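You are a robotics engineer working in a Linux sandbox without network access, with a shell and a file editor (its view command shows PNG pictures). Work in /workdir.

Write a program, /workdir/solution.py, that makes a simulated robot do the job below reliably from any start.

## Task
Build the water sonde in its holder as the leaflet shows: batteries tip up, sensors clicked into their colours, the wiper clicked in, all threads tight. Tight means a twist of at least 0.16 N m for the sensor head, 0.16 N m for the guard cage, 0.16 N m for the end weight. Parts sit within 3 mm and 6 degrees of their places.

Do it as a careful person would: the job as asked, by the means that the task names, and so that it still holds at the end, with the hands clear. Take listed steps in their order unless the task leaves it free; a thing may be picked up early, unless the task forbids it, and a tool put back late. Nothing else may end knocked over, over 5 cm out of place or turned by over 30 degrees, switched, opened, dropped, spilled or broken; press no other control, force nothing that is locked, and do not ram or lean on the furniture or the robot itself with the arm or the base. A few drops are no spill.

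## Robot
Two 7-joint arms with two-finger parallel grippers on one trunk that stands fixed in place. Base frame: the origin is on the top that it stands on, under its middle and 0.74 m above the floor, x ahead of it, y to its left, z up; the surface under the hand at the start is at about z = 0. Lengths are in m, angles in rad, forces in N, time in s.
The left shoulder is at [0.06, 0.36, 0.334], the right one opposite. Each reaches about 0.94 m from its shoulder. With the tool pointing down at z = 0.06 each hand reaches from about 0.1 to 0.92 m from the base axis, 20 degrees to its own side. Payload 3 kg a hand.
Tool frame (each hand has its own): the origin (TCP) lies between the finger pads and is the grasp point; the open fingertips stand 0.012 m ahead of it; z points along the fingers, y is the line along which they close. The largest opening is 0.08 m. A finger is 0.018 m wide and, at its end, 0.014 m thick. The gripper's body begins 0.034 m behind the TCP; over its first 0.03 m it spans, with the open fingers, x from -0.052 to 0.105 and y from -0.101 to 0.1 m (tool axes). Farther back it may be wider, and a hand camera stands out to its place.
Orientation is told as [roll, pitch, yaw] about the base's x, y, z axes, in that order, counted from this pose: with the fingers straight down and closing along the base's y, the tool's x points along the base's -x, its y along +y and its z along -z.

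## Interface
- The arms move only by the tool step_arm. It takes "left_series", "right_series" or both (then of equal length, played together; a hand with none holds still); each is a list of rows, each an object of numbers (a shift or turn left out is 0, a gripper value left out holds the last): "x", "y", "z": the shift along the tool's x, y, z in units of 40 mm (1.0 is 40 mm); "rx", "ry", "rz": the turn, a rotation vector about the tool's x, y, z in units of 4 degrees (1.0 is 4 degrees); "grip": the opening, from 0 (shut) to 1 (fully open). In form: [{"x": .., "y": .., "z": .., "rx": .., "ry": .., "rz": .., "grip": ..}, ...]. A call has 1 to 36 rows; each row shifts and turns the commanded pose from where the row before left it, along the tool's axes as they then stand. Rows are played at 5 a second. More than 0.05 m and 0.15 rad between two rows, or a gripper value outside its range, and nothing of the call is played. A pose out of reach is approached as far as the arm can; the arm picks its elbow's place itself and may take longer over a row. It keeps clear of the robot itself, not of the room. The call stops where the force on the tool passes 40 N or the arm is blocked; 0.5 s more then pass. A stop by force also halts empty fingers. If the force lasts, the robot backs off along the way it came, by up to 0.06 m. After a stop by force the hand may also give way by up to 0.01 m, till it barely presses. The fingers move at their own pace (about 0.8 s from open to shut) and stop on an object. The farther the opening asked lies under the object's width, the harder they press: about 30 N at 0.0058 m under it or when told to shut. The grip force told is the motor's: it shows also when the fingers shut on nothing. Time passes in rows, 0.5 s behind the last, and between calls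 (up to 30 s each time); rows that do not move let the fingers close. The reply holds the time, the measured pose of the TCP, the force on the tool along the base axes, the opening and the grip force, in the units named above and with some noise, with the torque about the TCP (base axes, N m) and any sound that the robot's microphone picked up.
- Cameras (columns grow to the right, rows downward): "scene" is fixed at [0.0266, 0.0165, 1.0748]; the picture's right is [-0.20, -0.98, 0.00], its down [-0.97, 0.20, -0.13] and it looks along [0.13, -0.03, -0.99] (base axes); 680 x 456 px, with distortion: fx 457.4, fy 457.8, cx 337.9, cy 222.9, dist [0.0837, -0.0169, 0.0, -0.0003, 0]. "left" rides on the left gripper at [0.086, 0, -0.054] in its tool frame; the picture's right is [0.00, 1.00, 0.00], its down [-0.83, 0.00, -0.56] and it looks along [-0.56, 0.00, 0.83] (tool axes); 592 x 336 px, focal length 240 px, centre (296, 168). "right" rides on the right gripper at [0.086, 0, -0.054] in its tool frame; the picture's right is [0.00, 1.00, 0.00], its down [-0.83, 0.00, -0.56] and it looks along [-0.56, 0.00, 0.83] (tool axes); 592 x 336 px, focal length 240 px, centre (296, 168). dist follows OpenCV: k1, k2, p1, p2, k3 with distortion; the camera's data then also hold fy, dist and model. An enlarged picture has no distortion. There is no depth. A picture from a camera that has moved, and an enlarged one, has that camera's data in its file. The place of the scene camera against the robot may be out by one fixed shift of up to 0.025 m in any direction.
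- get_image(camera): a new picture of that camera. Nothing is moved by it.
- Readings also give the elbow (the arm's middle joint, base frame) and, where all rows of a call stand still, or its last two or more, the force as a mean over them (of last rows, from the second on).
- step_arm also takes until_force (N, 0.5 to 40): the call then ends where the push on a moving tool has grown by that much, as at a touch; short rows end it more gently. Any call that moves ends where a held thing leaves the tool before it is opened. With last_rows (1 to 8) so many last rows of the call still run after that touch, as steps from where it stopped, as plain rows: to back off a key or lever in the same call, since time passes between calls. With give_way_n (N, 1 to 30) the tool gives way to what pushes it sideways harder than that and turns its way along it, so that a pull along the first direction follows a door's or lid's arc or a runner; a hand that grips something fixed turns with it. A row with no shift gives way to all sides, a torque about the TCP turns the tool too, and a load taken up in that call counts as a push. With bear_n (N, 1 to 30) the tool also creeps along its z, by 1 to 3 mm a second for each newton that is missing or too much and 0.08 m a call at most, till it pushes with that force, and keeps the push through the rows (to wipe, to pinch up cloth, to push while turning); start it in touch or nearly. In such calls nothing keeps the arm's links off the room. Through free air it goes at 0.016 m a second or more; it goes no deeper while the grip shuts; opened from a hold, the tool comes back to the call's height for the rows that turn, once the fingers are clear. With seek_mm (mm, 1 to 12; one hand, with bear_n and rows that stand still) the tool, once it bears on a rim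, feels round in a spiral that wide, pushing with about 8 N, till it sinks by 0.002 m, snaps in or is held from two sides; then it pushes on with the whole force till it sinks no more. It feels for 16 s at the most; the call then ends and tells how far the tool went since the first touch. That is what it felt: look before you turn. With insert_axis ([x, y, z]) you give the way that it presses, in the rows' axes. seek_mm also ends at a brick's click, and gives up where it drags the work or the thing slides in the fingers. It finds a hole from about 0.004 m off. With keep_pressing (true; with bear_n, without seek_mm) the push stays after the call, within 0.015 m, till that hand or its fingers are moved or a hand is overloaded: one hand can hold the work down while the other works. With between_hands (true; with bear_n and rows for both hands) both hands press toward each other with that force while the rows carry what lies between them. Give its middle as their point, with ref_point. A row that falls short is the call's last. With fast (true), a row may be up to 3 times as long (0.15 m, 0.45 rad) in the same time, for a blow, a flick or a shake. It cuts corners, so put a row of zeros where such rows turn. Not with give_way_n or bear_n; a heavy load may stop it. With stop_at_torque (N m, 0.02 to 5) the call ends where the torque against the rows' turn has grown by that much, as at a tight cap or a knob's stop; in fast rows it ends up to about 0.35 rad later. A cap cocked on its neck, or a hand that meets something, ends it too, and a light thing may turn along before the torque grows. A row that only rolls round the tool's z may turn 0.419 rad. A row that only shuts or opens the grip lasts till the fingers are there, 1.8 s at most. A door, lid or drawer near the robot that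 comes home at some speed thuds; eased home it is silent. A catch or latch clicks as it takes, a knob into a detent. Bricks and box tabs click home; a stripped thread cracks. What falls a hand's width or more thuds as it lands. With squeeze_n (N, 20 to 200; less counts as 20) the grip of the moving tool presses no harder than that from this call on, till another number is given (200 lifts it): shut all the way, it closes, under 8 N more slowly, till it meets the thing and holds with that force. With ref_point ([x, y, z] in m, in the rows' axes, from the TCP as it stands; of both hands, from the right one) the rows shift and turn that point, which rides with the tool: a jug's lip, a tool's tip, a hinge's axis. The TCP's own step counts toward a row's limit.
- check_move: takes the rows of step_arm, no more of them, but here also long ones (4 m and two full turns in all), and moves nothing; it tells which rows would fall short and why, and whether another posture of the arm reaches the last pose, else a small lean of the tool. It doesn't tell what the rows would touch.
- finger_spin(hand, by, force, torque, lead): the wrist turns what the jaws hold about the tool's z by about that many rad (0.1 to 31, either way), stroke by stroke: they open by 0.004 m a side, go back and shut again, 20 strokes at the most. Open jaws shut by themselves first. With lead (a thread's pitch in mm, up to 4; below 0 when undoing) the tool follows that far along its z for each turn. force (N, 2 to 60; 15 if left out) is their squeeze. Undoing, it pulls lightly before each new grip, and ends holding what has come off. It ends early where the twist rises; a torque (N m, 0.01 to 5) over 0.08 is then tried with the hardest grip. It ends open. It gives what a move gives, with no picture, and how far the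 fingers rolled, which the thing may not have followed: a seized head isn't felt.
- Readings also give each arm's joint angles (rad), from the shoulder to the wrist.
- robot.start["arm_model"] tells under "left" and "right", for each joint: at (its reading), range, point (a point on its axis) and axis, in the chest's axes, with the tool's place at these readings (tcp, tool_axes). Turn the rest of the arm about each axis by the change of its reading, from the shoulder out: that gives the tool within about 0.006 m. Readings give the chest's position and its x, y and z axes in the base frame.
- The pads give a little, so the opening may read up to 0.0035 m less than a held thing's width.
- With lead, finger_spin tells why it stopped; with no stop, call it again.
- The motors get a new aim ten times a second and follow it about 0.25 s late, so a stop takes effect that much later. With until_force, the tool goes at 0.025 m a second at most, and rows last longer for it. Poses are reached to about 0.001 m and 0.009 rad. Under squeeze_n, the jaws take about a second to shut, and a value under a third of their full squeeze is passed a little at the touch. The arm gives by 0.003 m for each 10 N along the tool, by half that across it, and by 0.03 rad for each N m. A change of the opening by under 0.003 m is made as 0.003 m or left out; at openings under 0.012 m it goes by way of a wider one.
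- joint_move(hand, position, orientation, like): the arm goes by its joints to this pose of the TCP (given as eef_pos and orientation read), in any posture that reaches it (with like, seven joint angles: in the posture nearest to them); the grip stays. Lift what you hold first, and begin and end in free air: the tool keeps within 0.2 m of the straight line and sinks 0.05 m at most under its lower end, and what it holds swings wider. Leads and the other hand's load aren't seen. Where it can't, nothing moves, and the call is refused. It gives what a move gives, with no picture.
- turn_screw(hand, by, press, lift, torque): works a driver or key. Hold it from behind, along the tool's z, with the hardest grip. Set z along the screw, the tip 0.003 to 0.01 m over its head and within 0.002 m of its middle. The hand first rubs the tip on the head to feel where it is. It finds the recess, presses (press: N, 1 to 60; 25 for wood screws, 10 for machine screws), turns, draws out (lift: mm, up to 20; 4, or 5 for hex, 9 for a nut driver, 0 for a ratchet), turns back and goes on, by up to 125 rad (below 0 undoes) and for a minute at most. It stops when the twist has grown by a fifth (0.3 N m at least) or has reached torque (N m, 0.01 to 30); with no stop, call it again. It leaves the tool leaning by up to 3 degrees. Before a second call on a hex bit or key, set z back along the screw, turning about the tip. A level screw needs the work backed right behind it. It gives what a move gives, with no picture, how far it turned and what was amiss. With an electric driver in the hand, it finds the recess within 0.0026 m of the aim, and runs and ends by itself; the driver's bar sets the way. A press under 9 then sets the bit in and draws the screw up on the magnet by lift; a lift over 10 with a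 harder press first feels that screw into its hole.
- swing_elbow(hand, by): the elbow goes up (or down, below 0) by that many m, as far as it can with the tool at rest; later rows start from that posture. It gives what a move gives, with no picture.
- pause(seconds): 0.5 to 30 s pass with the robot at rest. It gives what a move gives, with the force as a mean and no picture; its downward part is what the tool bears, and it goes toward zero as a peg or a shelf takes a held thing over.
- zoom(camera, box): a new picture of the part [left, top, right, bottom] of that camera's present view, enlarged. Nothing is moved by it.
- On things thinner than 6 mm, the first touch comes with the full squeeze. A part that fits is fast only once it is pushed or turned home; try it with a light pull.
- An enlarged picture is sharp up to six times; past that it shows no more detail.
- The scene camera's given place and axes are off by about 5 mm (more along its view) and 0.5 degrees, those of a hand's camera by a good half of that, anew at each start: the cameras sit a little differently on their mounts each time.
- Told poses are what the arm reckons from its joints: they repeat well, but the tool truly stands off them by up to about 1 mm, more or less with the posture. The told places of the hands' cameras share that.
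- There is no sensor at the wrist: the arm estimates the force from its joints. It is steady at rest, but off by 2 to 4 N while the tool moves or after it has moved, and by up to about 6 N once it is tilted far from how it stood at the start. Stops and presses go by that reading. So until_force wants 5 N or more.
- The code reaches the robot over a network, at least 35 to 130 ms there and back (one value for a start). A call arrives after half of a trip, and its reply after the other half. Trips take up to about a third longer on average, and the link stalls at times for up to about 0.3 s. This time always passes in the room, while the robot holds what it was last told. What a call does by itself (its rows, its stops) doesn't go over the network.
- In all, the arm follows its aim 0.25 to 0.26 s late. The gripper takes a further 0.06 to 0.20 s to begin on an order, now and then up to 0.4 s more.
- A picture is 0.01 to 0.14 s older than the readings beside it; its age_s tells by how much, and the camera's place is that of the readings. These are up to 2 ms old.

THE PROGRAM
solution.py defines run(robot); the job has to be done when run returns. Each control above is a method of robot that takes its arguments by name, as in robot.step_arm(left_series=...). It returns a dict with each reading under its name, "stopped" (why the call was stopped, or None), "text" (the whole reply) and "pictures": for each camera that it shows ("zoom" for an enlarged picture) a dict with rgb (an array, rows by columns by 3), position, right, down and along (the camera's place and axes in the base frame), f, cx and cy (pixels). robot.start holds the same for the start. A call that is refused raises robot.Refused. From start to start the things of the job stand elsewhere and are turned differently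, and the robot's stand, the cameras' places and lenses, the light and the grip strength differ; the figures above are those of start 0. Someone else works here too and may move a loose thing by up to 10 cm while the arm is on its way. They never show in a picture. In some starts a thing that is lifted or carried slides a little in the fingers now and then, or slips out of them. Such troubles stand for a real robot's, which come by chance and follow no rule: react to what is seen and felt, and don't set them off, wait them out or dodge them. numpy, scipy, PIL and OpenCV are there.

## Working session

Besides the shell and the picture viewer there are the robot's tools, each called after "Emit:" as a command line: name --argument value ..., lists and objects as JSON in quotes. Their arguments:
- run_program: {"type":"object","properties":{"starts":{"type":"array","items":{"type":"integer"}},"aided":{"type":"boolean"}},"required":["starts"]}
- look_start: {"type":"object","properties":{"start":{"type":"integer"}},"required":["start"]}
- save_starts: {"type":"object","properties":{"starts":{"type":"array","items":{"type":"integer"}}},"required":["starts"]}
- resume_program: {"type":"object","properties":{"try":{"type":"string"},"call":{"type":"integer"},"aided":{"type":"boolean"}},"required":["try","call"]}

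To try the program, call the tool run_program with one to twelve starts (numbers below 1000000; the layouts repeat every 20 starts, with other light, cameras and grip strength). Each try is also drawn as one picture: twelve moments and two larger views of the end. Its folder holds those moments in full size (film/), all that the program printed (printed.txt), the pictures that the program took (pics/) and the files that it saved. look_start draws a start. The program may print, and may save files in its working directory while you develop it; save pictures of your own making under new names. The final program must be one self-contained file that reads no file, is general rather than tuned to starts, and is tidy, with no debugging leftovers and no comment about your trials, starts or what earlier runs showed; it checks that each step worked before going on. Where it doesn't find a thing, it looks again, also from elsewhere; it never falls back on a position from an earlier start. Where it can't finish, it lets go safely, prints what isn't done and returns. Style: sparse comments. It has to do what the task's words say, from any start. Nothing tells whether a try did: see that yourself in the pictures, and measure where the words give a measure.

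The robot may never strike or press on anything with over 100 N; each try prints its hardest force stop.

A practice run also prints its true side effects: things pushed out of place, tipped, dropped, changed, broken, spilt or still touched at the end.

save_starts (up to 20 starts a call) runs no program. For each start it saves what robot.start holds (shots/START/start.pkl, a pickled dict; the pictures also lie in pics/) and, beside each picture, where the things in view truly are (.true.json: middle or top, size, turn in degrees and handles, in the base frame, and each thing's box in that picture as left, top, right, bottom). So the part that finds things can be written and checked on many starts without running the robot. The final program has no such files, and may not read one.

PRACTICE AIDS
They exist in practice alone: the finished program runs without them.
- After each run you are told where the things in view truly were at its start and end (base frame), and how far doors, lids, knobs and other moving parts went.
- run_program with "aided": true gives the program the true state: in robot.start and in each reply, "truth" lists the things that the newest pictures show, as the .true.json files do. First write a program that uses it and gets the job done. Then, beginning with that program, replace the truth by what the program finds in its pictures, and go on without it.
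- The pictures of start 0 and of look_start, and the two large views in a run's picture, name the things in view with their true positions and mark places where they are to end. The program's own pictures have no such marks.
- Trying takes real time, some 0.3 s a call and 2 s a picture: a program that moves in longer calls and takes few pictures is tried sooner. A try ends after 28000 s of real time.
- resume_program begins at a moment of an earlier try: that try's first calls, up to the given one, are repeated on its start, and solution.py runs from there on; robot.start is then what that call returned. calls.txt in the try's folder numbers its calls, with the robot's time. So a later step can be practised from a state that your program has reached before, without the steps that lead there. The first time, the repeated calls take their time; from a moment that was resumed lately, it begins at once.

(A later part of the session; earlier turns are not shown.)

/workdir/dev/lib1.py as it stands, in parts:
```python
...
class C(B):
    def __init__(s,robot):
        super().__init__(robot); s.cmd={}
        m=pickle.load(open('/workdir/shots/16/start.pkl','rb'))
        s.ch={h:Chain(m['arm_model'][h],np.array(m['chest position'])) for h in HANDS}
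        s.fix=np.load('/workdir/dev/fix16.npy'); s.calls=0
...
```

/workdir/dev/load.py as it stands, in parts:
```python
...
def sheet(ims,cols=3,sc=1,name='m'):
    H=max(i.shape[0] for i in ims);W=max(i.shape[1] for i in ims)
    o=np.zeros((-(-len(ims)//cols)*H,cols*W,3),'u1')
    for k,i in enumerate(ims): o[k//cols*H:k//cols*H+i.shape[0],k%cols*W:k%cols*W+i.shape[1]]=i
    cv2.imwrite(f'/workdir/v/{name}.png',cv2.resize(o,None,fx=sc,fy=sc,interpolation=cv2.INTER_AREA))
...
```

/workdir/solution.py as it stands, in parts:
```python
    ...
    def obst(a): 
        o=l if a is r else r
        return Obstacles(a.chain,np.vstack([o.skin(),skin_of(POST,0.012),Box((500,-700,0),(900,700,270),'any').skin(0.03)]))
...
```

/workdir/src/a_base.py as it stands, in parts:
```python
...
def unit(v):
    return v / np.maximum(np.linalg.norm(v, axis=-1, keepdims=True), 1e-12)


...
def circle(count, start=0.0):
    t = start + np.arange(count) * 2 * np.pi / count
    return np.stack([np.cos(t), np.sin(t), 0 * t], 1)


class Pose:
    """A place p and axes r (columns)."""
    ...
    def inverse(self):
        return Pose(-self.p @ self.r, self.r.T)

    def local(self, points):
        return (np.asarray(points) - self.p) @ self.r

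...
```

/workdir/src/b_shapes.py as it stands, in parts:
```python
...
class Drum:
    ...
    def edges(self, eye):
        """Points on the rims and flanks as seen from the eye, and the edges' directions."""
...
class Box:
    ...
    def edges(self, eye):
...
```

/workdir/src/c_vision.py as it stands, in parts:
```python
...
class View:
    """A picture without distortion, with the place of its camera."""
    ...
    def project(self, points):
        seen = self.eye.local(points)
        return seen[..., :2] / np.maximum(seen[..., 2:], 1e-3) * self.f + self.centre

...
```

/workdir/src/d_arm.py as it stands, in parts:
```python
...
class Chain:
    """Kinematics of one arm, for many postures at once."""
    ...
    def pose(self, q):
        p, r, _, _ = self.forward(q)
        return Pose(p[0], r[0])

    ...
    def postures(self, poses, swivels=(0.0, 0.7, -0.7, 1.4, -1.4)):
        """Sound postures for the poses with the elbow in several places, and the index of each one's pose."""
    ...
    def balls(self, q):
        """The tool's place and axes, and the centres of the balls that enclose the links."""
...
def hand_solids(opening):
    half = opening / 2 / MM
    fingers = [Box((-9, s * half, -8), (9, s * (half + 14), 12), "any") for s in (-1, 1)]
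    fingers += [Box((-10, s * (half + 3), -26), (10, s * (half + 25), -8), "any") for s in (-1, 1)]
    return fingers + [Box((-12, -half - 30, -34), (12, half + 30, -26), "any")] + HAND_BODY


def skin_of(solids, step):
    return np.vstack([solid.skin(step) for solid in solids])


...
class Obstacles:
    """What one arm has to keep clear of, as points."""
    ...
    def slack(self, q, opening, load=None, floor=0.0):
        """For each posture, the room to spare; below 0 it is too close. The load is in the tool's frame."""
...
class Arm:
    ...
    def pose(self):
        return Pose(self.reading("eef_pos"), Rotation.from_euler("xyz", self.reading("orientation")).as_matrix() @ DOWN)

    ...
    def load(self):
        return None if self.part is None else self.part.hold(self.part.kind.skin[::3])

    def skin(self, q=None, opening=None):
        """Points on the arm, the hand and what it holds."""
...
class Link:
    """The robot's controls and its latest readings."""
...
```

```bash
cd /workdir && cat src/c_vision.py
```

```text
# ---------------------------------------------------------------- pictures

# Mean and spread of log(red / green), log(blue / green) and log(brightness / mat's), white-balanced on the mat.
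MAT_TINT = np.array([-0.27, -0.2], np.float32)
PALETTE = {"mat": ((-0.27, -0.2, -0.1), (0.07, 0.07, 0.5)),
           "black": ((0.0, 0.05, -1.2), (0.12, 0.14, 0.4)),
           "grey": ((0.0, 0.03, 0.1), (0.08, 0.09, 0.35)),
           "blue": ((-0.8, 0.6, -0.6), (0.45, 0.25, 0.5)),
           "green": ((-0.85, -0.55, -0.6), (0.3, 0.2, 0.5)),
           "red": ((0.9, 0.05, -0.4), (0.35, 0.12, 0.5)),
           "yellow": ((0.1, -0.9, -0.2), (0.09, 0.4, 0.5)),
           "orange": ((0.5, -0.7, -0.1), (0.16, 0.35, 0.5))}
LOOKS = {**{name: k for k, name in enumerate(PALETTE)}, "white": 2, "dark": 1, "any": -1}
UNSURE = 0.25


class View:
    """A picture without distortion, with the place of its camera."""

    def __init__(self, rgb, eye, f, centre):
        self.rgb, self.eye, self.f, self.centre = rgb, eye, f, np.array(centre, float)
        self.size = np.array(rgb.shape[1::-1])
        self.hidden = np.zeros(rgb.shape[:2], np.uint8)
        self.hidden[[0, -1]] = self.hidden[:, [0, -1]] = 1
        self.screens = []

    @classmethod
    def of(cls, picture):
        axes = Rotation.from_matrix(np.array([picture["right"], picture["down"], picture["along"]]).T)
        return cls(picture["rgb"], Pose(picture["position"], axes.as_matrix()), picture["f"],
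                   (picture["cx"] - 0.5, picture["cy"] - 0.5))

    def project(self, points):
        seen = self.eye.local(points)
        return seen[..., :2] / np.maximum(seen[..., 2:], 1e-3) * self.f + self.centre

    def rays(self, pixels):
        return np.insert((pixels - self.centre) / self.f, 2, 1, -1) @ self.eye.r.T

    def cells(self, points):
        """The flat index of the pixel on which each point falls."""
        pixels = np.clip(self.project(points) + 0.5, 0, self.size - 1).astype(np.int32)
        return pixels[..., 1] * self.size[0] + pixels[..., 0]

    def shows(self, points):
        return self.hidden.ravel()[self.cells(points)] == 0

    def hide(self, points, grow=0.0):
        """Leave the outline of these points out of later searches."""
        points = points[self.eye.local(points)[:, 2] > 0.01]
        if len(points) > 2:
            hull = cv2.convexHull(np.clip(self.project(points), -9000, 9000).astype(np.int32))
            cv2.fillConvexPoly(self.hidden, hull, 1)
            width = 2 * grow * self.f / self.eye.local(points)[:, 2].mean()
            cv2.polylines(self.hidden, [hull], True, 1, max(1, int(width)))

    @cached_property
    def tones(self):
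        return cv2.GaussianBlur(np.log(self.rgb.astype(np.float32) + 20), (0, 0), 0.8)

    @cached_property
    def odds(self):
        """For each pixel, how likely each colour of the palette is, from 0 to 255."""
        light = np.log(cv2.GaussianBlur(self.rgb.astype(np.float32), (0, 0), 0.7) + 8).reshape(-1, 3)
        marks = np.stack([light[:, 0] - light[:, 1], light[:, 2] - light[:, 1], light.mean(1)], 1)
        some = marks[::23][(self.rgb.reshape(-1, 3)[::23, 1] > 30)]
        mat = some[(some[:, 0] < -0.1) & (some[:, 1] < 0.03) & (some[:, 0] + some[:, 1] < -0.25)]
        if len(mat) > 50:
            marks -= np.median(mat, 0) - np.append(MAT_TINT, np.float32(0))
        else:
            marks[:, 2] -= 5
        odds = np.empty((len(marks), len(PALETTE)), np.uint8)
        for at in range(0, len(marks), 200000):
            part = marks[at:at + 200000]
            fits = np.stack([(1 + (((part - np.float32(mean)) / np.float32(spread)) ** 2).sum(1) / 6) ** -5
                             for mean, spread in PALETTE.values()], 1)
            odds[at:at + 200000] = 255 * fits / fits.sum(1, keepdims=True)
        return odds


def table_view(tiles):
    """Joins pictures from one place into a view straight down, at a millimetre a pixel on the table."""
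    eye = Pose(tiles[0].eye.p, np.array([-Y, -X, -Z]).T)
    rgb = np.zeros((950, 1600, 3), np.uint8)
    whole = View(rgb, eye, eye.p[2] / MM, (800 - eye.p[1] / MM, 930 - eye.p[0] / MM))
    whole.hidden[:] = 1
    corners = np.float32([[0, 0], [1600, 0], [1600, 950], [0, 950]])
    for tile in tiles:
        warp = cv2.getPerspectiveTransform(np.float32(tile.project(eye.p + whole.rays(corners))), corners)
        inside = cv2.warpPerspective(1 - tile.hidden, warp, (1600, 950), flags=cv2.INTER_NEAREST) > 0
        rgb[inside] = cv2.warpPerspective(tile.rgb, warp, (1600, 950))[inside]
        whole.hidden[inside] = 0
    whole.hidden[[0, -1]] = whole.hidden[:, [0, -1]] = 1
    return whole


# ---------------------------------------------------------------- finding things by their colours

class Stencil:
    """Sample points of a thing as one view would show it: their colours, and pairs that straddle its edges."""

    def __init__(self, view, kind, pose, step):
        pixels = view.project(pose(kind.skin[::3]))
        pitch = step * view.f / max(view.eye.local(pose(kind.middle))[2], 0.03)
        low, high = pixels.min(0) - 3 * pitch, pixels.max(0) + 3 * pitch
        pitch = max(pitch, (high - low).max() / 110)
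        grid = np.stack(np.meshgrid(*[np.arange(a, b, pitch) for a, b in zip(low, high)]), -1)
        rays = view.rays(grid.reshape(-1, 2))
        depth, index = cast(kind.solids, pose.local(view.eye.p), rays @ pose.r)
        looks = np.array([LOOKS[s.colour] for s in kind.solids] + [-2])[index]
        rng = np.random.default_rng(0)

        def points(cells, at):
            return view.eye.p + rays[cells] * depth[at, None] - pose.p

        self.groups = []
        for look in np.unique(looks[looks >= 0]):
            cells = rng.permutation(np.flatnonzero(looks == look))
            self.groups.append((look, points(cells[:36], cells[:36]), np.sqrt(len(cells) / (looks >= 0).sum())))
        number = np.arange(len(looks)).reshape(grid.shape[:2])
        a = np.concatenate([number[2:].ravel(), number[:, 2:].ravel()])
        b = np.concatenate([number[:-2].ravel(), number[:, :-2].ravel()])
        a, b = np.where(looks[a] > looks[b], [a, b], [b, a])
        straddle = rng.permutation(np.flatnonzero((looks[a] >= 0) & (looks[a] != looks[b])))[:60]
        self.pairs = points(a[straddle], a[straddle]), points(b[straddle], a[straddle])

    def scores(self, view, places, floor=0.0):
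        """How well the thing fits at each place, from 0 to 1."""
        hidden, tones = view.hidden.ravel(), view.tones.reshape(-1, 3)
        total = sum(weight for _, _, weight in self.groups)
        logs, live = np.zeros(len(places)), np.arange(len(places))
        if total == 0 or len(self.pairs[0]) == 0:
            return logs
        for look, points, weight in self.groups:
            cells = view.cells(places[live, None] + points)
            share = np.where(hidden[cells], UNSURE, view.odds[cells, look] / 255).mean(1)
            logs[live] += 0.6 * weight / total * np.log(share + 0.02)
            live = live[logs[live] > np.log(floor + 1e-6)]
        inner, outer = (view.cells(places[live, None] + points) for points in self.pairs)
        contrast = np.minimum(abs(tones[inner] - tones[outer]).max(2) / 0.22, 1) ** 2
        contrast = np.where(hidden[inner] | hidden[outer], UNSURE, contrast).mean(1)
        result = np.zeros(len(places))
        result[live] = np.exp(logs[live]) * (contrast + 0.02) ** 0.6
        return result


def grid_round(middle, reach, step):
    line = np.arange(-np.ceil(reach / step), np.ceil(reach / step) + 1) * step
    grid = np.stack(np.broadcast_arrays(line[:, None], line, 0.0), -1).reshape(-1, 3)
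    return middle + grid[np.linalg.norm(grid, axis=1) <= reach + step / 2]


def search(view, kind, poses, places, step, count=4):
    """The best fits as (score, pose): each pose is tried with its middle over each of the places."""
    far = max(norm(view.eye.p - places.mean(0)), 0.1)
    patches = np.unique(np.round((places[:, :2] - places[:, :2].mean(0)) / (0.3 * far)), axis=0, return_inverse=True)[1].ravel()
    found = []
    for patch in range(patches.max() + 1):
        here = places[patches == patch]
        for pose in poses:
            feet = (here - pose.r @ kind.middle) * [1, 1, 0] + Z * pose.p[2]
            scores = Stencil(view, kind, Pose(feet.mean(0), pose.r), step * 0.6).scores(view, feet, 0.3)
            for _ in range(min(count, 3)):
                best = scores.argmax()
                if scores[best] > 0.2:
                    found.append((scores[best], Pose(feet[best], pose.r)))
                scores[np.linalg.norm(feet - feet[best], axis=1) < 3 * step] = 0
    chosen = []
    for score, pose in sorted(found, key=lambda fit: -fit[0]):
        twins = [p for p in chosen if norm(p(kind.middle) - pose(kind.middle)) < 3 * step and angle(p.axis, pose.axis) < 1]
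        if not twins and len(chosen) < count:
            chosen.append(pose)
    return sorted((polish(view, kind, pose, step) for pose in chosen), key=lambda fit: -fit[0])


def polish(view, kind, pose, step):
    turns = kind.period > 0 or abs(pose.axis[2]) < 0.9
    score = 0.0
    for part in (0.5, 0.25):
        fits = []
        for yaw in np.array([-1, 0, 1] if turns else [0]) * min(0.3, 1.2 * step / kind.size) * part:
            tried = pose.turned(turn(Z * yaw), pose(kind.middle))
            feet = grid_round(tried.p, 2.3 * step * part, step * part)
            scores = Stencil(view, kind, tried, min(step * 0.45, 0.0025)).scores(view, feet)
            fits.append((scores.max(), Pose(feet[scores.argmax()], tried.r)))
        score, pose = max(fits, key=lambda fit: fit[0])
    return score, pose


# ---------------------------------------------------------------- measuring things by their edges

def nudged(pose, kind, change, axes):
    """The pose shifted by change[:3] and turned about its middle by change[3:], both along the given axes."""
    return pose.turned(turn(axes @ change[3:]), pose(kind.middle)).moved(axes @ change[:3])


def outline(view, kind, pose):
    """Edge points of the thing that the view shows, in the thing's frame, and their directions."""
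    eye = pose.local(view.eye.p)
    edges = [solid.edges(eye) for solid in kind.solids if solid.sharp]
    points, along = (np.vstack(part) for part in zip(*edges))
    seen = cast(kind.bodies, eye, points - eye, 0.25 * MM)[0] >= 1
    for solids, place in view.screens:
        seen &= cast(solids, place.local(view.eye.p), (pose(points) - view.eye.p) @ place.r, -0.7 * MM)[0] >= 1
    pixels = view.project(pose(points))
    seen &= ((pixels > 5) & (pixels < view.size - 6)).all(1)
    return points[seen], along[seen]


def edge_offsets(view, points, along, reach):
    """For each point: the edge's normal in the picture (per mm), how far off the edge is (mm), and its weight."""
    pixels = view.project(points)
    scale = view.f * MM / view.eye.local(points)[:, 2]
    normals = unit(view.project(points + 1e-4 * along) - pixels)[:, ::-1] * [1, -1]
    span = np.ceil(reach * scale.mean())
    steps = np.arange(-span - 1.5, span + 2, 0.5)
    spots = (pixels[:, None] + steps[:, None] * normals[:, None]).astype(np.float32)
    profile = cv2.remap(view.tones, spots[..., 0], spots[..., 1], cv2.INTER_LINEAR, borderMode=cv2.BORDER_REPLICATE)
    slope = np.linalg.norm(profile[:, 2:] - profile[:, :-2], axis=2)
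    peaks = (slope[:, 1:-1] >= slope[:, :-2]) & (slope[:, 1:-1] >= slope[:, 2:])
    k = (peaks * slope[:, 1:-1] * np.exp(-0.5 * (steps[2:-2] / span) ** 2)).argmax(1) + 1
    i = np.arange(len(k))
    before, top, after = slope[i, k - 1], slope[i, k], slope[i, k + 1]
    offsets = steps[k + 1] + 0.25 * (before - after) / np.minimum(before - 2 * top + after, -1e-6)
    return normals / scale[:, None], offsets / scale, peaks[i, k - 1] * np.minimum(top / 0.1, 1) ** 2


def fit_edges(views, kind, pose, slack, axes=np.eye(3), reach=3.0, mount_slack=None):
    """Fits a thing's edges; slack tells how far it may shift (mm) and turn (degrees) along the axes.

    Returns the pose, the share of its edges that were found there and, with mount_slack, the cameras' common error.
    """
    slack = np.concatenate([slack, np.zeros(6) if mount_slack is None else mount_slack]) * np.repeat([MM, np.pi / 180] * 2, 3)
    free = np.flatnonzero(slack)
    eyes, state, share = [view.eye for view in views], np.zeros(12), 0.0

    def apply(x):
        for view, eye in zip(views, eyes):
            view.eye = eye @ Pose(x[6:9], turn(x[9:]))
        return nudged(pose, kind, x[:6], axes)

    for span in (reach, reach * 0.7, max(reach * 0.4, 1.0), 0.8, 0.6, 0.6):
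        rows, offsets, weights = [], [], []
        for view in views:
            placed = apply(state)
            points, along = outline(view, kind, placed)
            if len(points) > 3:
                pixels = view.project(placed(points))
                normals, offset, weight = edge_offsets(view, placed(points), along @ placed.r.T, span)
                shifts = [view.project(apply(state + 1e-3 * slack * np.eye(12)[k])(points)) - pixels for k in free]
                rows.append((np.array(shifts) * normals).sum(2).T / 1e-3)
                offsets.append(offset)
                weights.append(weight)
        if not rows:
            break
        rows, offsets, weights, change = np.vstack(rows), np.hstack(offsets), np.hstack(weights), np.zeros(len(free))
        for _ in range(6):
            w = weights / (1 + ((offsets - rows @ change) / (0.3 * span)) ** 2) ** 2 / 0.5 ** 2
            change = np.linalg.solve(rows.T @ (rows * w[:, None]) + np.eye(len(free)),
                                     rows.T @ (w * offsets) - state[free] / slack[free])
        state[free] += change * slack[free]
        share = float((np.sqrt(weights) * (abs(offsets - rows @ change) < 0.35)).mean())
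    return apply(state), share, Pose(state[6:9], turn(state[9:]))
```

```bash
cd /workdir && cat src/d_arm.py && cat solution.py && cat dev/load.py
```

```text
# ---------------------------------------------------------------- the arms' geometry

class Chain:
    """Kinematics of one arm, for many postures at once."""

    def __init__(self, model, chest):
        self.at = np.array(model["at"])
        self.low, self.high = np.array(model["range"]).T
        self.points, self.axes = np.array(model["point"]) + chest, unit(np.array(model["axis"]))
        self.tcp = np.array(model["tcp"]) + chest
        self.tool = Rotation.from_matrix(np.array(model["tool_axes"]).T).as_matrix()
        self.crosses = np.array([np.cross(np.eye(3), axis) for axis in self.axes])
        self.shoulder = self.points[0]

    def forward(self, q):
        """The tool's place and axes, and each joint's point and axis."""
        change = np.atleast_2d(q) - self.at
        r, shift = np.eye(3)[None], np.zeros((len(change), 3))
        points, axes = np.empty((2, len(change), 7, 3))
        for j, cross in enumerate(self.crosses):
            points[:, j], axes[:, j] = r @ self.points[j] + shift, r @ self.axes[j]
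            t = change[:, j, None, None]
            r = r @ (np.eye(3) + np.sin(t) * cross + (1 - np.cos(t)) * (cross @ cross))
            shift = points[:, j] - r @ self.points[j]
        return r @ self.tcp + shift, r @ self.tool, points, axes

    def pose(self, q):
        p, r, _, _ = self.forward(q)
        return Pose(p[0], r[0])

    def solve(self, poses, q, rounds=8, wrap=False):
        """Postures near q for these poses, and which of them are sound."""
        goal_p, goal_r = np.array([pose.p for pose in poses]), np.array([pose.r for pose in poses])
        q = np.array(np.broadcast_to(q, (len(poses), 7)))
        low, high = self.low + 0.02, self.high - 0.02
        for _ in range(rounds):
            p, r, points, axes = self.forward(q)
            error = np.hstack([goal_p - p, 0.4 * rotvec(goal_r @ r.transpose(0, 2, 1))])
            rates = np.concatenate([np.cross(axes, p[:, None] - points), 0.4 * axes], 2)
            step = (rates @ np.linalg.solve(rates.transpose(0, 2, 1) @ rates + 1e-4 * np.eye(6), error[..., None]))[..., 0]
            q += step / np.maximum(abs(step).max(1, keepdims=True) / 0.5, 1)
            q[:, :6] = np.clip(q[:, :6], low[:6], high[:6])
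        if wrap:
            middle = (low[6] + high[6]) / 2
            q[:, 6] = (q[:, 6] - middle + np.pi) % (2 * np.pi) - np.pi + middle
        return q, (np.linalg.norm(error, axis=1) < 1e-3) & (self.room(q) > 0.06)

    def room(self, q):
        return np.minimum(q - self.low, self.high - q).min(-1)

    def postures(self, poses, swivels=(0.0, 0.7, -0.7, 1.4, -1.4)):
        """Sound postures for the poses with the elbow in several places, and the index of each one's pose."""
        index = np.repeat(np.arange(len(poses)), len(swivels))
        swivel = np.tile(swivels, len(poses))
        wrist = np.array([pose(-0.2 * Z) for pose in poses])[index] - self.shoulder
        q = np.tile([0.0, 0.3, 0.0, 2.2, 0.0, 0.7, 0.0], (len(index), 1))
        q[:, 0], q[:, 2] = np.arctan2(wrist[:, 1], wrist[:, 0]) * self.axes[0, 2] - 0.8 * swivel, swivel
        _, r, _, axes = self.forward(q)
        goal = np.array([pose.r[:, 1] for pose in poses])[index]
        q[:, 6] = np.arctan2((np.cross(r[:, :, 1], goal) * axes[:, 6]).sum(1), (r[:, :, 1] * goal).sum(1))
        q, sound = self.solve([poses[k] for k in index], q, 14, wrap=True)
        return q[sound], index[sound]

    def strain(self, q):
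        """A cost for awkward postures."""
        return 0.25 * abs(q[..., 2]) + 0.15 * abs(q[..., 4]) + 4 * np.maximum(0.3 - self.room(q), 0)

    def balls(self, q):
        """The tool's place and axes, and the centres of the balls that enclose the links."""
        p, r, points, axes = self.forward(q)
        upper, elbow, wrist, last, along = points[:, 2], points[:, 3], points[:, 4], points[:, 6], r[:, :, 2]
        fore = axes[:, 4] * np.sign(((wrist - elbow) * axes[:, 4]).sum(1, keepdims=True))
        centres = [points[:, 0] + (upper - points[:, 0]) * t for t in (0.4, 0.6, 0.8)]
        centres += [elbow + axes[:, 3] * t for t in (-0.06, 0, 0.06)]
        centres += [wrist - fore * t for t in (0.31, 0.25, 0.19)]
        centres += [wrist - fore * t + axes[:, 5] * s for t in (0.13, 0.07) for s in (-0.06, 0, 0.06)]
        centres += [wrist + axes[:, 5] * s for s in (-0.065, 0, 0.065)]
        centres += [last - along * t for t in (0.15, 0.11, 0.07, 0.035)]
        return p, r, np.stack(centres, 1)


BALL_RADII = np.array([72] * 3 + [68] * 3 + [66] * 3 + [48] * 6 + [58] * 3 + [52, 52, 50, 50]) * MM
FOREARM = 9
HAND_BODY = [Box((-33, -102, -100), (33, 102, -34), "any"), Box((-53, -45, -125), (45, 45, -34), "any"),
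             Box((0, -45, -100), (106, 45, -34), "any")]
POST = [Drum(0, 60, 55, "any"), Box((-40, -30, 60), (90, 30, 135), "any"), Drum(135, 900, 25, "any")]
ARM_BASE = [Drum(0, 150, 90, "any"), Box((-160, -100, 0), (20, 100, 140), "any"), Drum(150, 250, 70, "any")]


def hand_solids(opening):
    half = opening / 2 / MM
    fingers = [Box((-9, s * half, -8), (9, s * (half + 14), 12), "any") for s in (-1, 1)]
    fingers += [Box((-10, s * (half + 3), -26), (10, s * (half + 25), -8), "any") for s in (-1, 1)]
    return fingers + [Box((-12, -half - 30, -34), (12, half + 30, -26), "any")] + HAND_BODY


def skin_of(solids, step):
    return np.vstack([solid.skin(step) for solid in solids])


def ball_skins(centres, radii):
    k = np.arange(60) + 0.5
    z = 1 - k / 30
    sphere = np.stack([np.sqrt(1 - z * z) * np.cos(2.4 * k), np.sqrt(1 - z * z) * np.sin(2.4 * k), z], 1)
    return centres[:, None] + np.reshape(radii, (-1, 1, 1)) * sphere


def hand_slack(p, r, opening, points):
    """For each tool pose, the least room between the hand and the points, beyond what each piece must keep."""
    solids = hand_solids(opening)
    centres, halves = (np.float32([getattr(s, name) for s in solids]) for name in ("centre", "half"))
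    keep = np.array([0.001] * 4 + [0.003] + [0.006] * len(HAND_BODY))
    slack = np.full(len(p), 0.06)
    for at in range(0, len(p), 12):
        here = slice(at, at + 12)
        near = points[((points > p[here].min(0) - 0.19) & (points < p[here].max(0) + 0.19)).all(1)]
        if len(near):
            local = np.float32(r[here].transpose(0, 2, 1) @ (near[None] - p[here, None]).transpose(0, 2, 1))
            for centre, half, margin in zip(centres, halves, keep):
                out = np.maximum(abs(local - centre[:, None]) - half[:, None], 0)
                slack[here] = np.minimum(slack[here], np.sqrt((out * out).sum(1).min(1)) - margin)
    return slack


class Obstacles:
    """What one arm has to keep clear of, as points."""

    def __init__(self, chain, points):
        base = np.vstack([skin_of(ARM_BASE, 0.02), Drum(260, 400, 100, "any").skin(0.02)]) + chain.shoulder * [1, 1, 0]
        self.chain, self.points = chain, np.vstack([points, base])
        self.others, self.all = cKDTree(points), cKDTree(self.points)

    def slack(self, q, opening, load=None, floor=0.0):
        """For each posture, the room to spare; below 0 it is too close. The load is in the tool's frame."""
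        p, r, balls = self.chain.balls(q)
        gaps = np.hstack([self.others.query(balls[:, :FOREARM], distance_upper_bound=0.15)[0],
                          self.all.query(balls[:, FOREARM:], distance_upper_bound=0.15)[0]])
        slack = (np.minimum(gaps, balls[:, :, 2]) - BALL_RADII).min(1) - 0.008
        low = skin_of(hand_solids(opening), 1.0)
        if load is not None:
            carried = p[:, None] + load @ r.transpose(0, 2, 1)
            slack = np.minimum(slack, self.all.query(carried, distance_upper_bound=0.07)[0].min(1) - 0.005)
            low = np.vstack([low, load])
        heights = (p[:, 2, None] + r[:, 2] @ low.T).min(1) - floor
        slack = np.minimum(slack, np.where(heights < 0, heights, np.inf))
        live = slack > -0.005
        slack[live] = np.minimum(slack[live], hand_slack(p[live], r[live], opening, self.points))
        return slack

    def follow(self, q, ways, opening, load=None):
        """Takes each posture through its way, a list of poses. Returns the last postures and the least slacks."""
        slack, q = np.full(len(q), np.inf), np.array(q)
        for poses in zip(*ways):
            live = np.flatnonzero(slack > 0)
            if len(live):
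                q[live], sound = self.chain.solve([poses[k] for k in live], q[live], 5)
                slack[live] = np.minimum(slack[live], np.where(sound, self.slack(q[live], opening, load), -1))
        return q, slack

    def route(self, start, goal, opening, load, banned=()):
        """Postures from start to goal between which the joints can move evenly, or None."""
        chain = self.chain
        nodes = [start, goal]
        for q in (start, goal, (start + goal) / 2):
            pose = chain.pose(q)
            raised, sound = chain.solve([pose.moved(Z * rise) for rise in (0.05, 0.12, 0.22)], q, 10)
            nodes += list(raised[sound])
        for first, roll in itertools.product((start[0], goal[0], (start[0] + goal[0]) / 2), (start[6], goal[6])):
            nodes += [np.array([first, lean, 0, bend, 0, np.pi + lean - bend, roll]) for lean, bend in ((-0.3, 2.2), (0.1, 1.7))]
        nodes = np.array(nodes)
        ends = chain.forward(nodes[:2])[0]
        solid = np.vstack([skin_of(hand_solids(opening), 1.0)] + ([] if load is None else [load]))
        floor = min([0.09] + [chain.pose(q)(solid)[:, 2].min() - 0.012 for q in (start, goal)])
        end_slacks = self.slack(nodes[:2], opening, load)

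        def passable(a, b, growth):
            t = np.linspace(0, 1, 3 + int((abs(b - a) * [14, 14, 10, 12, 6, 6, 4]).max() * 1.6))[:, None]
            q = a + (b - a) * t
            p = chain.forward(q)[0]
            if np.linalg.norm(p - p[0] - (p[-1] - p[0]) * t, axis=1).max() > 0.17 or p[:, 2].min() < p[[0, -1], 2].min() - 0.04:
                return False
            need = np.minimum((end_slacks + growth * np.linalg.norm(p[:, None] - ends, axis=2)).min(1), 0.025) - 0.003
            return all((self.slack(q[k::3], opening, load, floor) >= need[k::3]).all() for k in (1, 2, 0))

        for growth in (0.15, 0.0):
            costs = abs(nodes[:, None] - nodes).max(2) + 0.7
            for (a, b), (i, j) in itertools.product(banned, itertools.permutations(range(len(nodes)), 2)):
                if max(abs(nodes[i] - a).max(), abs(nodes[j] - b).max()) < 0.1:
                    costs[i, j] = np.inf
            checked = set()
            for _ in range(70):
                total, before = dijkstra(costs, indices=0, return_predecessors=True)
                if not np.isfinite(total[1]):
                    break
                way = [1]
                while way[0] != 0:
                    way.insert(0, before[way[0]])
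                for leg in zip(way, way[1:]):
                    if leg not in checked and not passable(nodes[leg[0]], nodes[leg[1]], growth):
                        costs[leg] = np.inf
                        break
                    checked.add(leg)
                else:
                    return list(nodes[way[1:]])
        return None


# ---------------------------------------------------------------- driving an arm

class Slipped(Trouble):
    """The held part is gone."""


class Arm:
    def __init__(self, link, name):
        self.link, self.name = link, name
        self.chain = Chain(link.model[name], np.array(link.readings["chest position"]))
        self.aim = self.pose
        self.mount = Pose(np.zeros(3))
        self.calibrated = False
        self.part = None

    def reading(self, what):
        return np.array(self.link.readings[f"{self.name}_{what}"], float)

    @property
    def pose(self):
        return Pose(self.reading("eef_pos"), Rotation.from_euler("xyz", self.reading("orientation")).as_matrix() @ DOWN)

    @property
    def q(self):
        return self.reading("joint angles")

    @property
    def width(self):
        return float(self.reading("width"))

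    @property
    def load(self):
        return None if self.part is None else self.part.hold(self.part.kind.skin[::3])

    def skin(self, q=None, opening=None):
        """Points on the arm, the hand and what it holds."""
        p, r, balls = self.chain.balls(self.q if q is None else q)
        axis = self.chain.forward(self.q if q is None else q)[3][0, 1]
        centres = np.vstack([balls[0], self.chain.shoulder + np.outer([-0.06, 0, 0.06], axis)])
        solids = hand_solids(self.width if opening is None else opening)
        return np.vstack([ball_skins(centres, np.append(BALL_RADII, [0.07] * 3)).reshape(-1, 3),
                          skin_of(ARM_BASE, 0.02) + self.chain.shoulder * [1, 1, 0],
                          Pose(p[0], r[0])(skin_of(solids, 0.009))])

    def command(self, control, aim, **arguments):
        """Runs a control that moves this arm and keeps track of the commanded pose."""
        reply = self.link.call(control, **arguments)
        pose = self.pose
        free = norm(self.reading("force")) < 7
        astray = free and (norm(pose.p - aim.p) > 0.003 or norm(rotvec(pose.r.T @ aim.r)) > 0.03)
        self.aim = pose if reply["stopped"] or "bear_n" in arguments or astray else aim
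        if self.part is not None and ("left the tool" in (reply["stopped"] or "") or self.width < 0.004):
            raise Slipped(f"the {self.part.name} left the {self.name} hand")
        return reply

    def rows(self, rows, aim=None, **options):
        return self.command("step_arm", aim or self.aim, **{self.name + "_series": rows}, **options)

    def move(self, goal, step=0.02, rest=0, **options):
        """Goes straight to a pose. Returns the last reply."""
        whole = rotvec(self.aim.r.T @ goal.r)
        count = max(1, int(np.ceil(max(norm(goal.p - self.aim.p) / step, norm(whole) / 0.12))))
        shift, spin = (goal.p - self.aim.p) / count, turn(whole / count)
        for done in range(0, count, 33):
            aim, rows = self.aim, []
            for _ in range(min(33, count - done)):
                row = np.append(shift @ aim.r / 0.04, np.degrees(whole / count) / 4)
                rows.append(dict(zip(("x", "y", "z", "rx", "ry", "rz"), row.tolist())))
                aim = Pose(aim.p + shift, aim.r @ spin)
            reply = self.rows(rows + [{"x": 0.0}] * rest, aim, **options)
            if reply["stopped"]:
                break
        return reply

    def go(self, goal, step=0.02, **options):
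        """Goes straight to a pose through free air."""
        for _ in range(2):
            reply = self.move(goal, step, **options)
            if norm(self.pose.p - goal.p) < 0.004:
                return
            if norm(self.reading("force")) > 8:
                break
        raise Trouble(f"the {self.name} hand did not get there: {reply['stopped'] or 'out of reach'}")

    def settle(self, goal):
        """Trims the place to a fraction of a millimetre."""
        for _ in range(3):
            error = goal.p - self.pose.p
            if norm(error - goal.axis * (error @ goal.axis)) < 0.0004 and norm(error) < 0.001:
                break
            self.move(self.aim.moved(0.8 * error))

    def grip(self, opening, **options):
        return self.rows([{"grip": float(np.clip(opening / 0.08, 0, 1))}, {"x": 0.0}], **options)

    def swing_to(self, q):
        goal = self.chain.pose(q)
        reply = self.command("joint_move", goal, hand=self.name, position=goal.p.tolist(), like=q.tolist(),
                             orientation=Rotation.from_matrix(goal.r @ DOWN).as_euler("xyz").tolist())
        if norm(self.pose.p - goal.p) > 0.01:
            raise Trouble(f"the {self.name} arm was stopped: {reply['stopped']}")

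    def look(self, points=None):
        """A picture from the hand's camera, enlarged round the given points."""
        view = self.view_of(self.link.call("get_image", camera=self.name)["pictures"][self.name]) if points is None else None
        if view is None:
            whole = self.link.hand_view(self.name, self.pose)
            pixels = np.clip(whole.project(points), 0, whole.size)
            low, high = pixels.min(0) - 8, pixels.max(0) + 8
            half = whole.size / 2 * np.clip(((high - low) / whole.size).max(), 0.2, 1)
            middle = np.clip((low + high) / 2, half, whole.size - half)
            box = np.round(np.append(middle - half, middle + half)).astype(int).tolist()
            view = self.view_of(self.link.call("zoom", camera=self.name, box=box)["pictures"]["zoom"])
        return view

    def view_of(self, picture):
        view = View.of(picture)
        view.eye = view.eye @ self.mount
        fingers = hand_solids(self.width)[:5]
        view.screens.append((fingers, self.pose))
        for solid in fingers[:4]:
            view.hide(self.pose(solid.skin(1.0)), 0.002)
        return view


class Link:
    """The robot's controls and its latest readings."""

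    def __init__(self, robot):
        self.robot, self.readings = robot, robot.start
        self.model = robot.start["arm_model"]
        self.cameras = {name: View.of(robot.start["pictures"][name]) for name in HANDS + ("scene",)}
        self.arms = [Arm(self, name) for name in HANDS]
        self.mounts = {arm.name: arm.pose.inverse() @ self.cameras[arm.name].eye for arm in self.arms}

    def call(self, control, **arguments):
        reply = getattr(self.robot, control)(**arguments)
        if "left_eef_pos" in reply:
            self.readings = reply
        return reply

    def hand_view(self, name, pose):
        """The geometry of a hand camera's view with the tool at that pose."""
        first = self.cameras[name]
        return View(first.rgb, pose @ self.mounts[name], first.f, first.centre)
exec(open('/workdir/dev/load.py').read())
def run(robot):
    L=Link(robot); l,r=L.arms; out=[]
    for a in L.arms: a.go(Pose([*a.pose.p[:2],0.4],a.pose.r),0.04)
    def obst(a): 
        o=l if a is r else r
        return Obstacles(a.chain,np.vstack([o.skin(),skin_of(POST,0.012),Box((500,-700,0),(900,700,270),'any').skin(0.03)]))
    def goq(a,q):
        t=time.time(); way=obst(a).route(a.q,np.array(q,float),a.width,None); print('route',None if way is None else len(way),round(time.time()-t,2))
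        if way is None: return False
        for q in way: a.swing_to(q)
        print('   q err',a.q-q); return True
    def aimcam(a,eye,at,ups):
        z=unit(np.array(at)-eye); P=[]
        for up in ups:
            x=unit(np.cross(z,up)); P.append(Pose(eye,np.array([x,np.cross(z,x),z]).T)@L.mounts[a.name].inverse())
        q,i=a.chain.postures(P); s=obst(a).slack(q,0.08); q=q[s>0.03]
        if not len(q): print('no pose',eye); return False
        return goq(a,q[(a.chain.strain(q)+0.2*abs(q-a.q).max(1)).argmin()])
    def snap(a,name):
        p=L.call('get_image',camera=a.name)['pictures'][a.name]
        p2=L.call('zoom',camera=a.name,box=[130,74,462,262])['pictures']['zoom']
        out.append((name,dict(p),dict(p2),{k:v for k,v in L.readings.items() if k!='pictures'}))
    ups=[Z,-Z,Y,-Y,X,-X,unit(Z+X),unit(Z-X),unit(Z+Y),unit(Z-Y)]
    goq(l,[-1.7,-0.05,0,2.0,0,1.15,-0.5])
    for name,eye,at in (('post_side',[.08,-.2,.2],[.03,0,.1]),('post_front',[.3,0,.25],[0,0,.12]),('post_high',[.35,-0.02,.5],[0,0,.5]),('base',[.36,.1,.3],[.06,.36,.2])):
        if aimcam(r,np.array(eye),at,ups): snap(r,name)
    goq(r,[-0.7,-0.3,0,2.2,0,0.7,0])
    for k,yaw in enumerate((0,np.pi/2,-np.pi/2,-np.pi)):
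        q,i=l.chain.postures([from_above([.36,.12,.34],yaw)],(0.,))
        if len(q) and goq(l,q[0]):
            if k==0: aimcam(r,np.array([.36,-.2,.44]),[.36,.12,.44],ups)
            if k==2: l.grip(0.014)
            snap(r,f'hand{k}')
    pickle.dump((out,L.model,robot.start['chest position']),open('geo.pkl','wb'))
import pickle,time,glob,sys
for f in sorted(glob.glob('/workdir/src/[a-z]_*.py')): exec(compile(open(f).read(),f,'exec'))
np.set_printoptions(precision=2,suppress=True,linewidth=160)
def sheet(ims,cols=3,sc=1,name='m'):
    H=max(i.shape[0] for i in ims);W=max(i.shape[1] for i in ims)
    o=np.zeros((-(-len(ims)//cols)*H,cols*W,3),'u1')
    for k,i in enumerate(ims): o[k//cols*H:k//cols*H+i.shape[0],k%cols*W:k%cols*W+i.shape[1]]=i
    cv2.imwrite(f'/workdir/v/{name}.png',cv2.resize(o,None,fx=sc,fy=sc,interpolation=cv2.INTER_AREA))
def draw(im,view,kind,pose,col=(0,0,255),r=12):
    pts,_=outline(view,kind,pose)
    for p in view.project(pose(pts)): cv2.circle(im,tuple((p*16).astype(int).tolist()),r,col,-1,cv2.LINE_AA,4)
def classes(v):
    cols=np.array([(90,140,90),(0,0,0),(220,220,220),(255,60,0),(0,255,0),(0,0,255),(0,255,255),(0,140,255)])
    return ((v.odds/255.)@cols).reshape(*v.rgb.shape).astype('u1')
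```

Emit:
run_program --starts '[16]'

```text
start 16: the program crashed; ended at 28 s after 18 calls; force stops 0; side effects: none; picture: runs/019_start16/film.png
truly, at the start (base frame, m): battery housing middle [0.455, 0.181, 0.037], turned 134.0 degrees; green battery middle [0.264, 0.23, 0.025], turned 24.0 degrees; green battery middle [0.277, 0.086, 0.025], turned 117.0 degrees; green battery middle [0.29, 0.309, 0.025], turned -74.0 degrees; green battery middle [0.383, 0.182, 0.025], turned 173.0 degrees; drying capsule middle [0.388, 0.28, 0.036], turned -90.0 degrees; sensor head middle [0.225, 0.011, 0.029], turned -64.0 degrees; acidity sensor middle [0.428, -0.22, 0.032], turned -95.0 degrees; conductivity sensor middle [0.48, -0.269, 0.036], turned -95.0 degrees; oxygen sensor middle [0.424, -0.265, 0.04], turned -95.0 degrees; turbidity sensor middle [0.484, -0.224, 0.044], turned -95.0 degrees; wiper middle [0.304, -0.238, 0.006], turned 88.0 degrees; guard cage middle [0.46, -0.02, 0.029], turned -160.0 degrees; end weight middle [0.349, -0.14, 0.01], turned 64.0 degrees; leaflet middle [0.688, 0.026, 0.133], turned -89.0 degrees; cell block middle [0.388, 0.325, 0.012], turned -90.0 degrees
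truly, at the end (base frame, m): battery housing middle [0.455, 0.181, 0.037], turned 134.0 degrees; green battery middle [0.264, 0.23, 0.025], turned 24.0 degrees; green battery middle [0.277, 0.086, 0.025], turned 117.0 degrees; green battery middle [0.29, 0.309, 0.025], turned -74.0 degrees; green battery middle [0.383, 0.182, 0.025], turned 173.0 degrees; drying capsule middle [0.388, 0.28, 0.036], turned -90.0 degrees; sensor head middle [0.225, 0.011, 0.029], turned -64.0 degrees; acidity sensor middle [0.428, -0.22, 0.032], turned -95.0 degrees; conductivity sensor middle [0.48, -0.269, 0.036], turned -95.0 degrees; oxygen sensor middle [0.424, -0.265, 0.04], turned -95.0 degrees; turbidity sensor middle [0.484, -0.224, 0.044], turned -95.0 degrees; wiper middle [0.304, -0.238, 0.006], turned 88.0 degrees; guard cage middle [0.46, -0.02, 0.029], turned -160.0 degrees; end weight middle [0.349, -0.14, 0.01], turned 64.0 degrees; cell block middle [0.388, 0.325, 0.012], turned -90.0 degrees; leaflet middle [0.688, 0.026, 0.133], turned -89.0 degrees
route 2 0.03
   q err [ 0.07 -0.   -0.07  0.   -0.    0.   -0.  ]
no pose [ 0.08 -0.2   0.2 ]
route 2 0.04
   q err [-0.06  0.01  0.06  0.   -0.01 -0.01  0.02]
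route 1 0.02
   q err [ 0.03  0.   -0.04 -0.    0.    0.   -0.01]
route 1 0.03
   q err [ 0.06 -0.   -0.06  0.    0.01 -0.   -0.  ]
route 2 0.03
   q err [ 0.02  0.   -0.02 -0.   -0.01  0.01  0.  ]
route 2 0.03
   q err [-0.01  0.    0.01  0.    0.   -0.   -0.  ]
Traceback (most recent call last):
  File "solution.py", line 32, in run
    if k==0: aimcam(r,np.array([.36,-.2,.44]),[.36,.12,.44],ups)
             ~~~~~~^^^^^^^^^^^^^^^^^^^^^^^^^^^^^^^^^^^^^^^^^^^^^
  File "solution.py", line 17, in aimcam
    q,i=a.chain.postures(P); s=obst(a).slack(q,0.08); q=q[s>0.03]
        ~~~~~~~~~~~~~~~~^^^
  File "/workdir/src/d_arm.py", line 63, in postures
    q, sound = self.solve([poses[k] for k in index], q, 14, wrap=True)
               ~~~~~~~~~~^^^^^^^^^^^^^^^^^^^^^^^^^^^^^^^^^^^^^^^^^^^^^
  File "/workdir/src/d_arm.py", line 40, in solve
    error = np.hstack([goal_p - p, 0.4 * rotvec(goal_r @ r.transpose(0, 2, 1))])
                                         ~~~~~~^^^^^^^^^^^^^^^^^^^^^^^^^^^^^^^
  File "/workdir/src/a_base.py", line 35, in rotvec
    return Rotation.from_matrix(matrix).as_rotvec()
           ~~~~~~~~~~~~~~~~~~~~^^^^^^^^
  File "scipy/spatial/transform/_rotation.pyx", line 1143, in scipy.spatial.transform._rotation.Rotation.from_matrix
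ValueError: Non-positive determinant (left-handed or null coordinate frame) in rotation matrix 10: [[ 0.    0.    0.  ]
 [-0.61 -0.01 -0.79]
 [ 0.    0.    0.  ]].
```

```bash
cd /workdir && python - <<'E'
import re
s=open('solution.py').read()
s=s.replace("        for up in ups:\n","        for up in ups:\n            if abs(up@z)>0.95: continue\n")
s=s.replace("('post_side',[.08,-.2,.2],[.03,0,.1])","('post_side',[.17,-.15,.17],[.03,0,.1]),('post_side2',[.17,.15,.17],[.03,0,.1])")
open('solution.py','w').write(s)
exec(open('dev/load.py').read())
st=pickle.load(open('shots/16/start.pkl','rb'))
class R: start=st
L=Link(R); l,r=L.arms
ups=[Z,-Z,Y,-Y,X,-X,unit(Z+X),unit(Z-X),unit(Z+Y),unit(Z-Y)]
ob=Obstacles(r.chain,np.vstack([l.skin(np.array([-1.7,-0.05,0,2.0,0,1.15,-0.5])),skin_of(POST,0.012)]))
for eye in ([.17,-.15,.17],[.17,.15,.17],[.12,-.15,.2],[.2,-.2,.2],[.15,-.1,.25],[.2,.1,.25]):
    eye=np.array(eye);z=unit(np.array([.03,0,.1])-eye);P=[]
    for up in ups:
        if abs(up@z)>.95: continue
        x=unit(np.cross(z,up)); P.append(Pose(eye,np.array([x,np.cross(z,x),z]).T)@L.mounts['right'].inverse())
    q,i=r.chain.postures(P); print(eye,len(q),ob.slack(q,.08).max() if len(q) else None)
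E
```

```text
[ 0.17 -0.15  0.17] 29 0.053381851106882094
[0.17 0.15 0.17] 47 0.05158369401752811
[ 0.12 -0.15  0.2 ] 20 0.038600081741809844
[ 0.2 -0.2  0.2] 27 0.06
[ 0.15 -0.1   0.25] 24 0.05144895443320274
[0.2  0.1  0.25] 44 0.06
```

```bash
cd /workdir && python - <<'E'
s=open('solution.py').read()
s=s.replace("[.17,-.15,.17]","[.2,-.2,.2]").replace("[.17,.15,.17]","[.2,.1,.25]")
s=s.replace("q=q[s>0.03]","s=np.minimum(s,obst(a).slack(q,0.08,None,0.09)); q=q[s>0.03]")
open('solution.py','w').write(s)
E
python -c "import runpy; runpy.run_path('solution.py')"
```

```text
(no output)
```

Emit:
run_program --starts '[16]'

```text
start 16: the program ran to its end; ended at 45 s after 35 calls; force stops 0; side effects: none; picture: runs/020_start16/film.png
truly, at the start (base frame, m): battery housing middle [0.455, 0.181, 0.037], turned 134.0 degrees; green battery middle [0.264, 0.23, 0.025], turned 24.0 degrees; green battery middle [0.277, 0.086, 0.025], turned 117.0 degrees; green battery middle [0.29, 0.309, 0.025], turned -74.0 degrees; green battery middle [0.383, 0.182, 0.025], turned 173.0 degrees; drying capsule middle [0.388, 0.28, 0.036], turned -90.0 degrees; sensor head middle [0.225, 0.011, 0.029], turned -64.0 degrees; acidity sensor middle [0.428, -0.22, 0.032], turned -95.0 degrees; conductivity sensor middle [0.48, -0.269, 0.036], turned -95.0 degrees; oxygen sensor middle [0.424, -0.265, 0.04], turned -95.0 degrees; turbidity sensor middle [0.484, -0.224, 0.044], turned -95.0 degrees; wiper middle [0.304, -0.238, 0.006], turned 88.0 degrees; guard cage middle [0.46, -0.02, 0.029], turned -160.0 degrees; end weight middle [0.349, -0.14, 0.01], turned 64.0 degrees; leaflet middle [0.688, 0.026, 0.133], turned -89.0 degrees; cell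 block middle [0.388, 0.325, 0.012], turned -90.0 degrees
truly, at the end (base frame, m): battery housing middle [0.455, 0.181, 0.037], turned 134.0 degrees; green battery middle [0.264, 0.23, 0.025], turned 24.0 degrees; green battery middle [0.277, 0.086, 0.025], turned 117.0 degrees; green battery middle [0.29, 0.309, 0.025], turned -74.0 degrees; green battery middle [0.383, 0.182, 0.025], turned 173.0 degrees; drying capsule middle [0.388, 0.28, 0.036], turned -90.0 degrees; sensor head middle [0.225, 0.011, 0.029], turned -64.0 degrees; acidity sensor middle [0.428, -0.22, 0.032], turned -95.0 degrees; conductivity sensor middle [0.48, -0.269, 0.036], turned -95.0 degrees; oxygen sensor middle [0.424, -0.265, 0.04], turned -95.0 degrees; turbidity sensor middle [0.484, -0.224, 0.044], turned -95.0 degrees; wiper middle [0.304, -0.238, 0.006], turned 88.0 degrees; guard cage middle [0.46, -0.02, 0.029], turned -160.0 degrees; end weight middle [0.349, -0.14, 0.01], turned 64.0 degrees; cell block middle [0.388, 0.325, 0.012], turned -90.0 degrees; leaflet middle [0.688, 0.026, 0.133], turned -89.0 degrees
route 2 0.03
   q err [ 0.24 -0.   -0.23 -0.   -0.01  0.    0.01]
route 2 0.03
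   q err [-0.06  0.    0.06 -0.    0.    0.   -0.01]
route 1 0.02
   q err [-0.    0.    0.01  0.   -0.    0.    0.01]
route 1 0.02
   q err [-0.03  0.    0.04 -0.   -0.01 -0.    0.01]
route 1 0.02
   q err [ 0.02  0.   -0.03 -0.   -0.    0.   -0.01]
route 1 0.02
   q err [ 0.13  0.   -0.13 -0.    0.01  0.01 -0.01]
route 2 0.03
   q err [ 0.03  0.   -0.03 -0.   -0.01  0.    0.01]
route 2 0.03
   q err [-0.01  0.    0.01  0.    0.   -0.   -0.  ]
route 2 0.04
   q err [-0.04 -0.    0.04 -0.    0.    0.01 -0.  ]
route 1 0.02
   q err [-0.  0.  0.  0.  0. -0. -0.]
route 1 0.02
   q err [ 0.01 -0.   -0.01  0.   -0.01  0.    0.  ]
```

```bash
cd /workdir && ls runs/020_start16 && cat > dev/geo.py <<'E'
exec(open('dev/load.py').read())
out,model,chest=pickle.load(open('runs/020_start16/geo.pkl','rb'))
ch={n:Chain(model[n],np.array(chest)) for n in HANDS}
def wire(im,v,solids,pose,col):
    for s in solids:
        if isinstance(s,Box):
            c=np.array(list(itertools.product((-1,1),repeat=3)))
            P=pose(s.centre+c*s.half)
            for i in range(8):
                for j in range(i):
                    if abs(c[i]-c[j]).sum()==2:
                        seg=np.linspace(P[i],P[j],12); seg=seg[v.eye.local(seg)[:,2]>0.02]
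                        if len(seg)>1: cv2.polylines(im,[(v.project(seg)*16).astype(np.int32)],False,col,1,cv2.LINE_AA,4)
        else:
            pts,_=s.edges(pose.local(v.eye.p))
            for p in v.project(pose(pts)): cv2.circle(im,tuple((np.clip(p,-999,9999)*16).astype(int).tolist()),16,col,-1,cv2.LINE_AA,4)
def show(name,zoom=False,sc=1.6):
    for n,p,p2,rd in out:
        if n!=name: continue
        v=View.of(p2 if zoom else p); im=cv2.resize(v.rgb[...,::-1],None,fx=sc,fy=sc,interpolation=cv2.INTER_CUBIC)
        v=View(im,v.eye,v.f*sc,(v.centre+.5)*sc-.5)
        wire(im,v,POST,Pose([0,0,0]),(0,0,255))
        wire(im,v,ARM_BASE,Pose(ch['left'].shoulder*[1,1,0]),(0,255,255))
        q=np.array(rd['left_joint angles']); P=ch['left'].pose(q)
        wire(im,v,hand_solids(rd['left_width']),P,(255,0,255))
        _,_,b=ch['left'].balls(q)
        for c,r in zip(b[0],BALL_RADII):
            d=v.eye.local(c)
            if d[2]>0.1: cv2.circle(im,tuple(v.project(c).astype(int).tolist()),int(r*v.f/d[2]),(0,200,0),1,cv2.LINE_AA)
        return im
if __name__=='__main__':
    sheet([show(n) for n in sys.argv[1:]],2)
E
python dev/geo.py post_side post_side2 post_front post_high
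```

```text
calls.txt
film
film.png
geo.pkl
pics
printed.txt
solution.py
```

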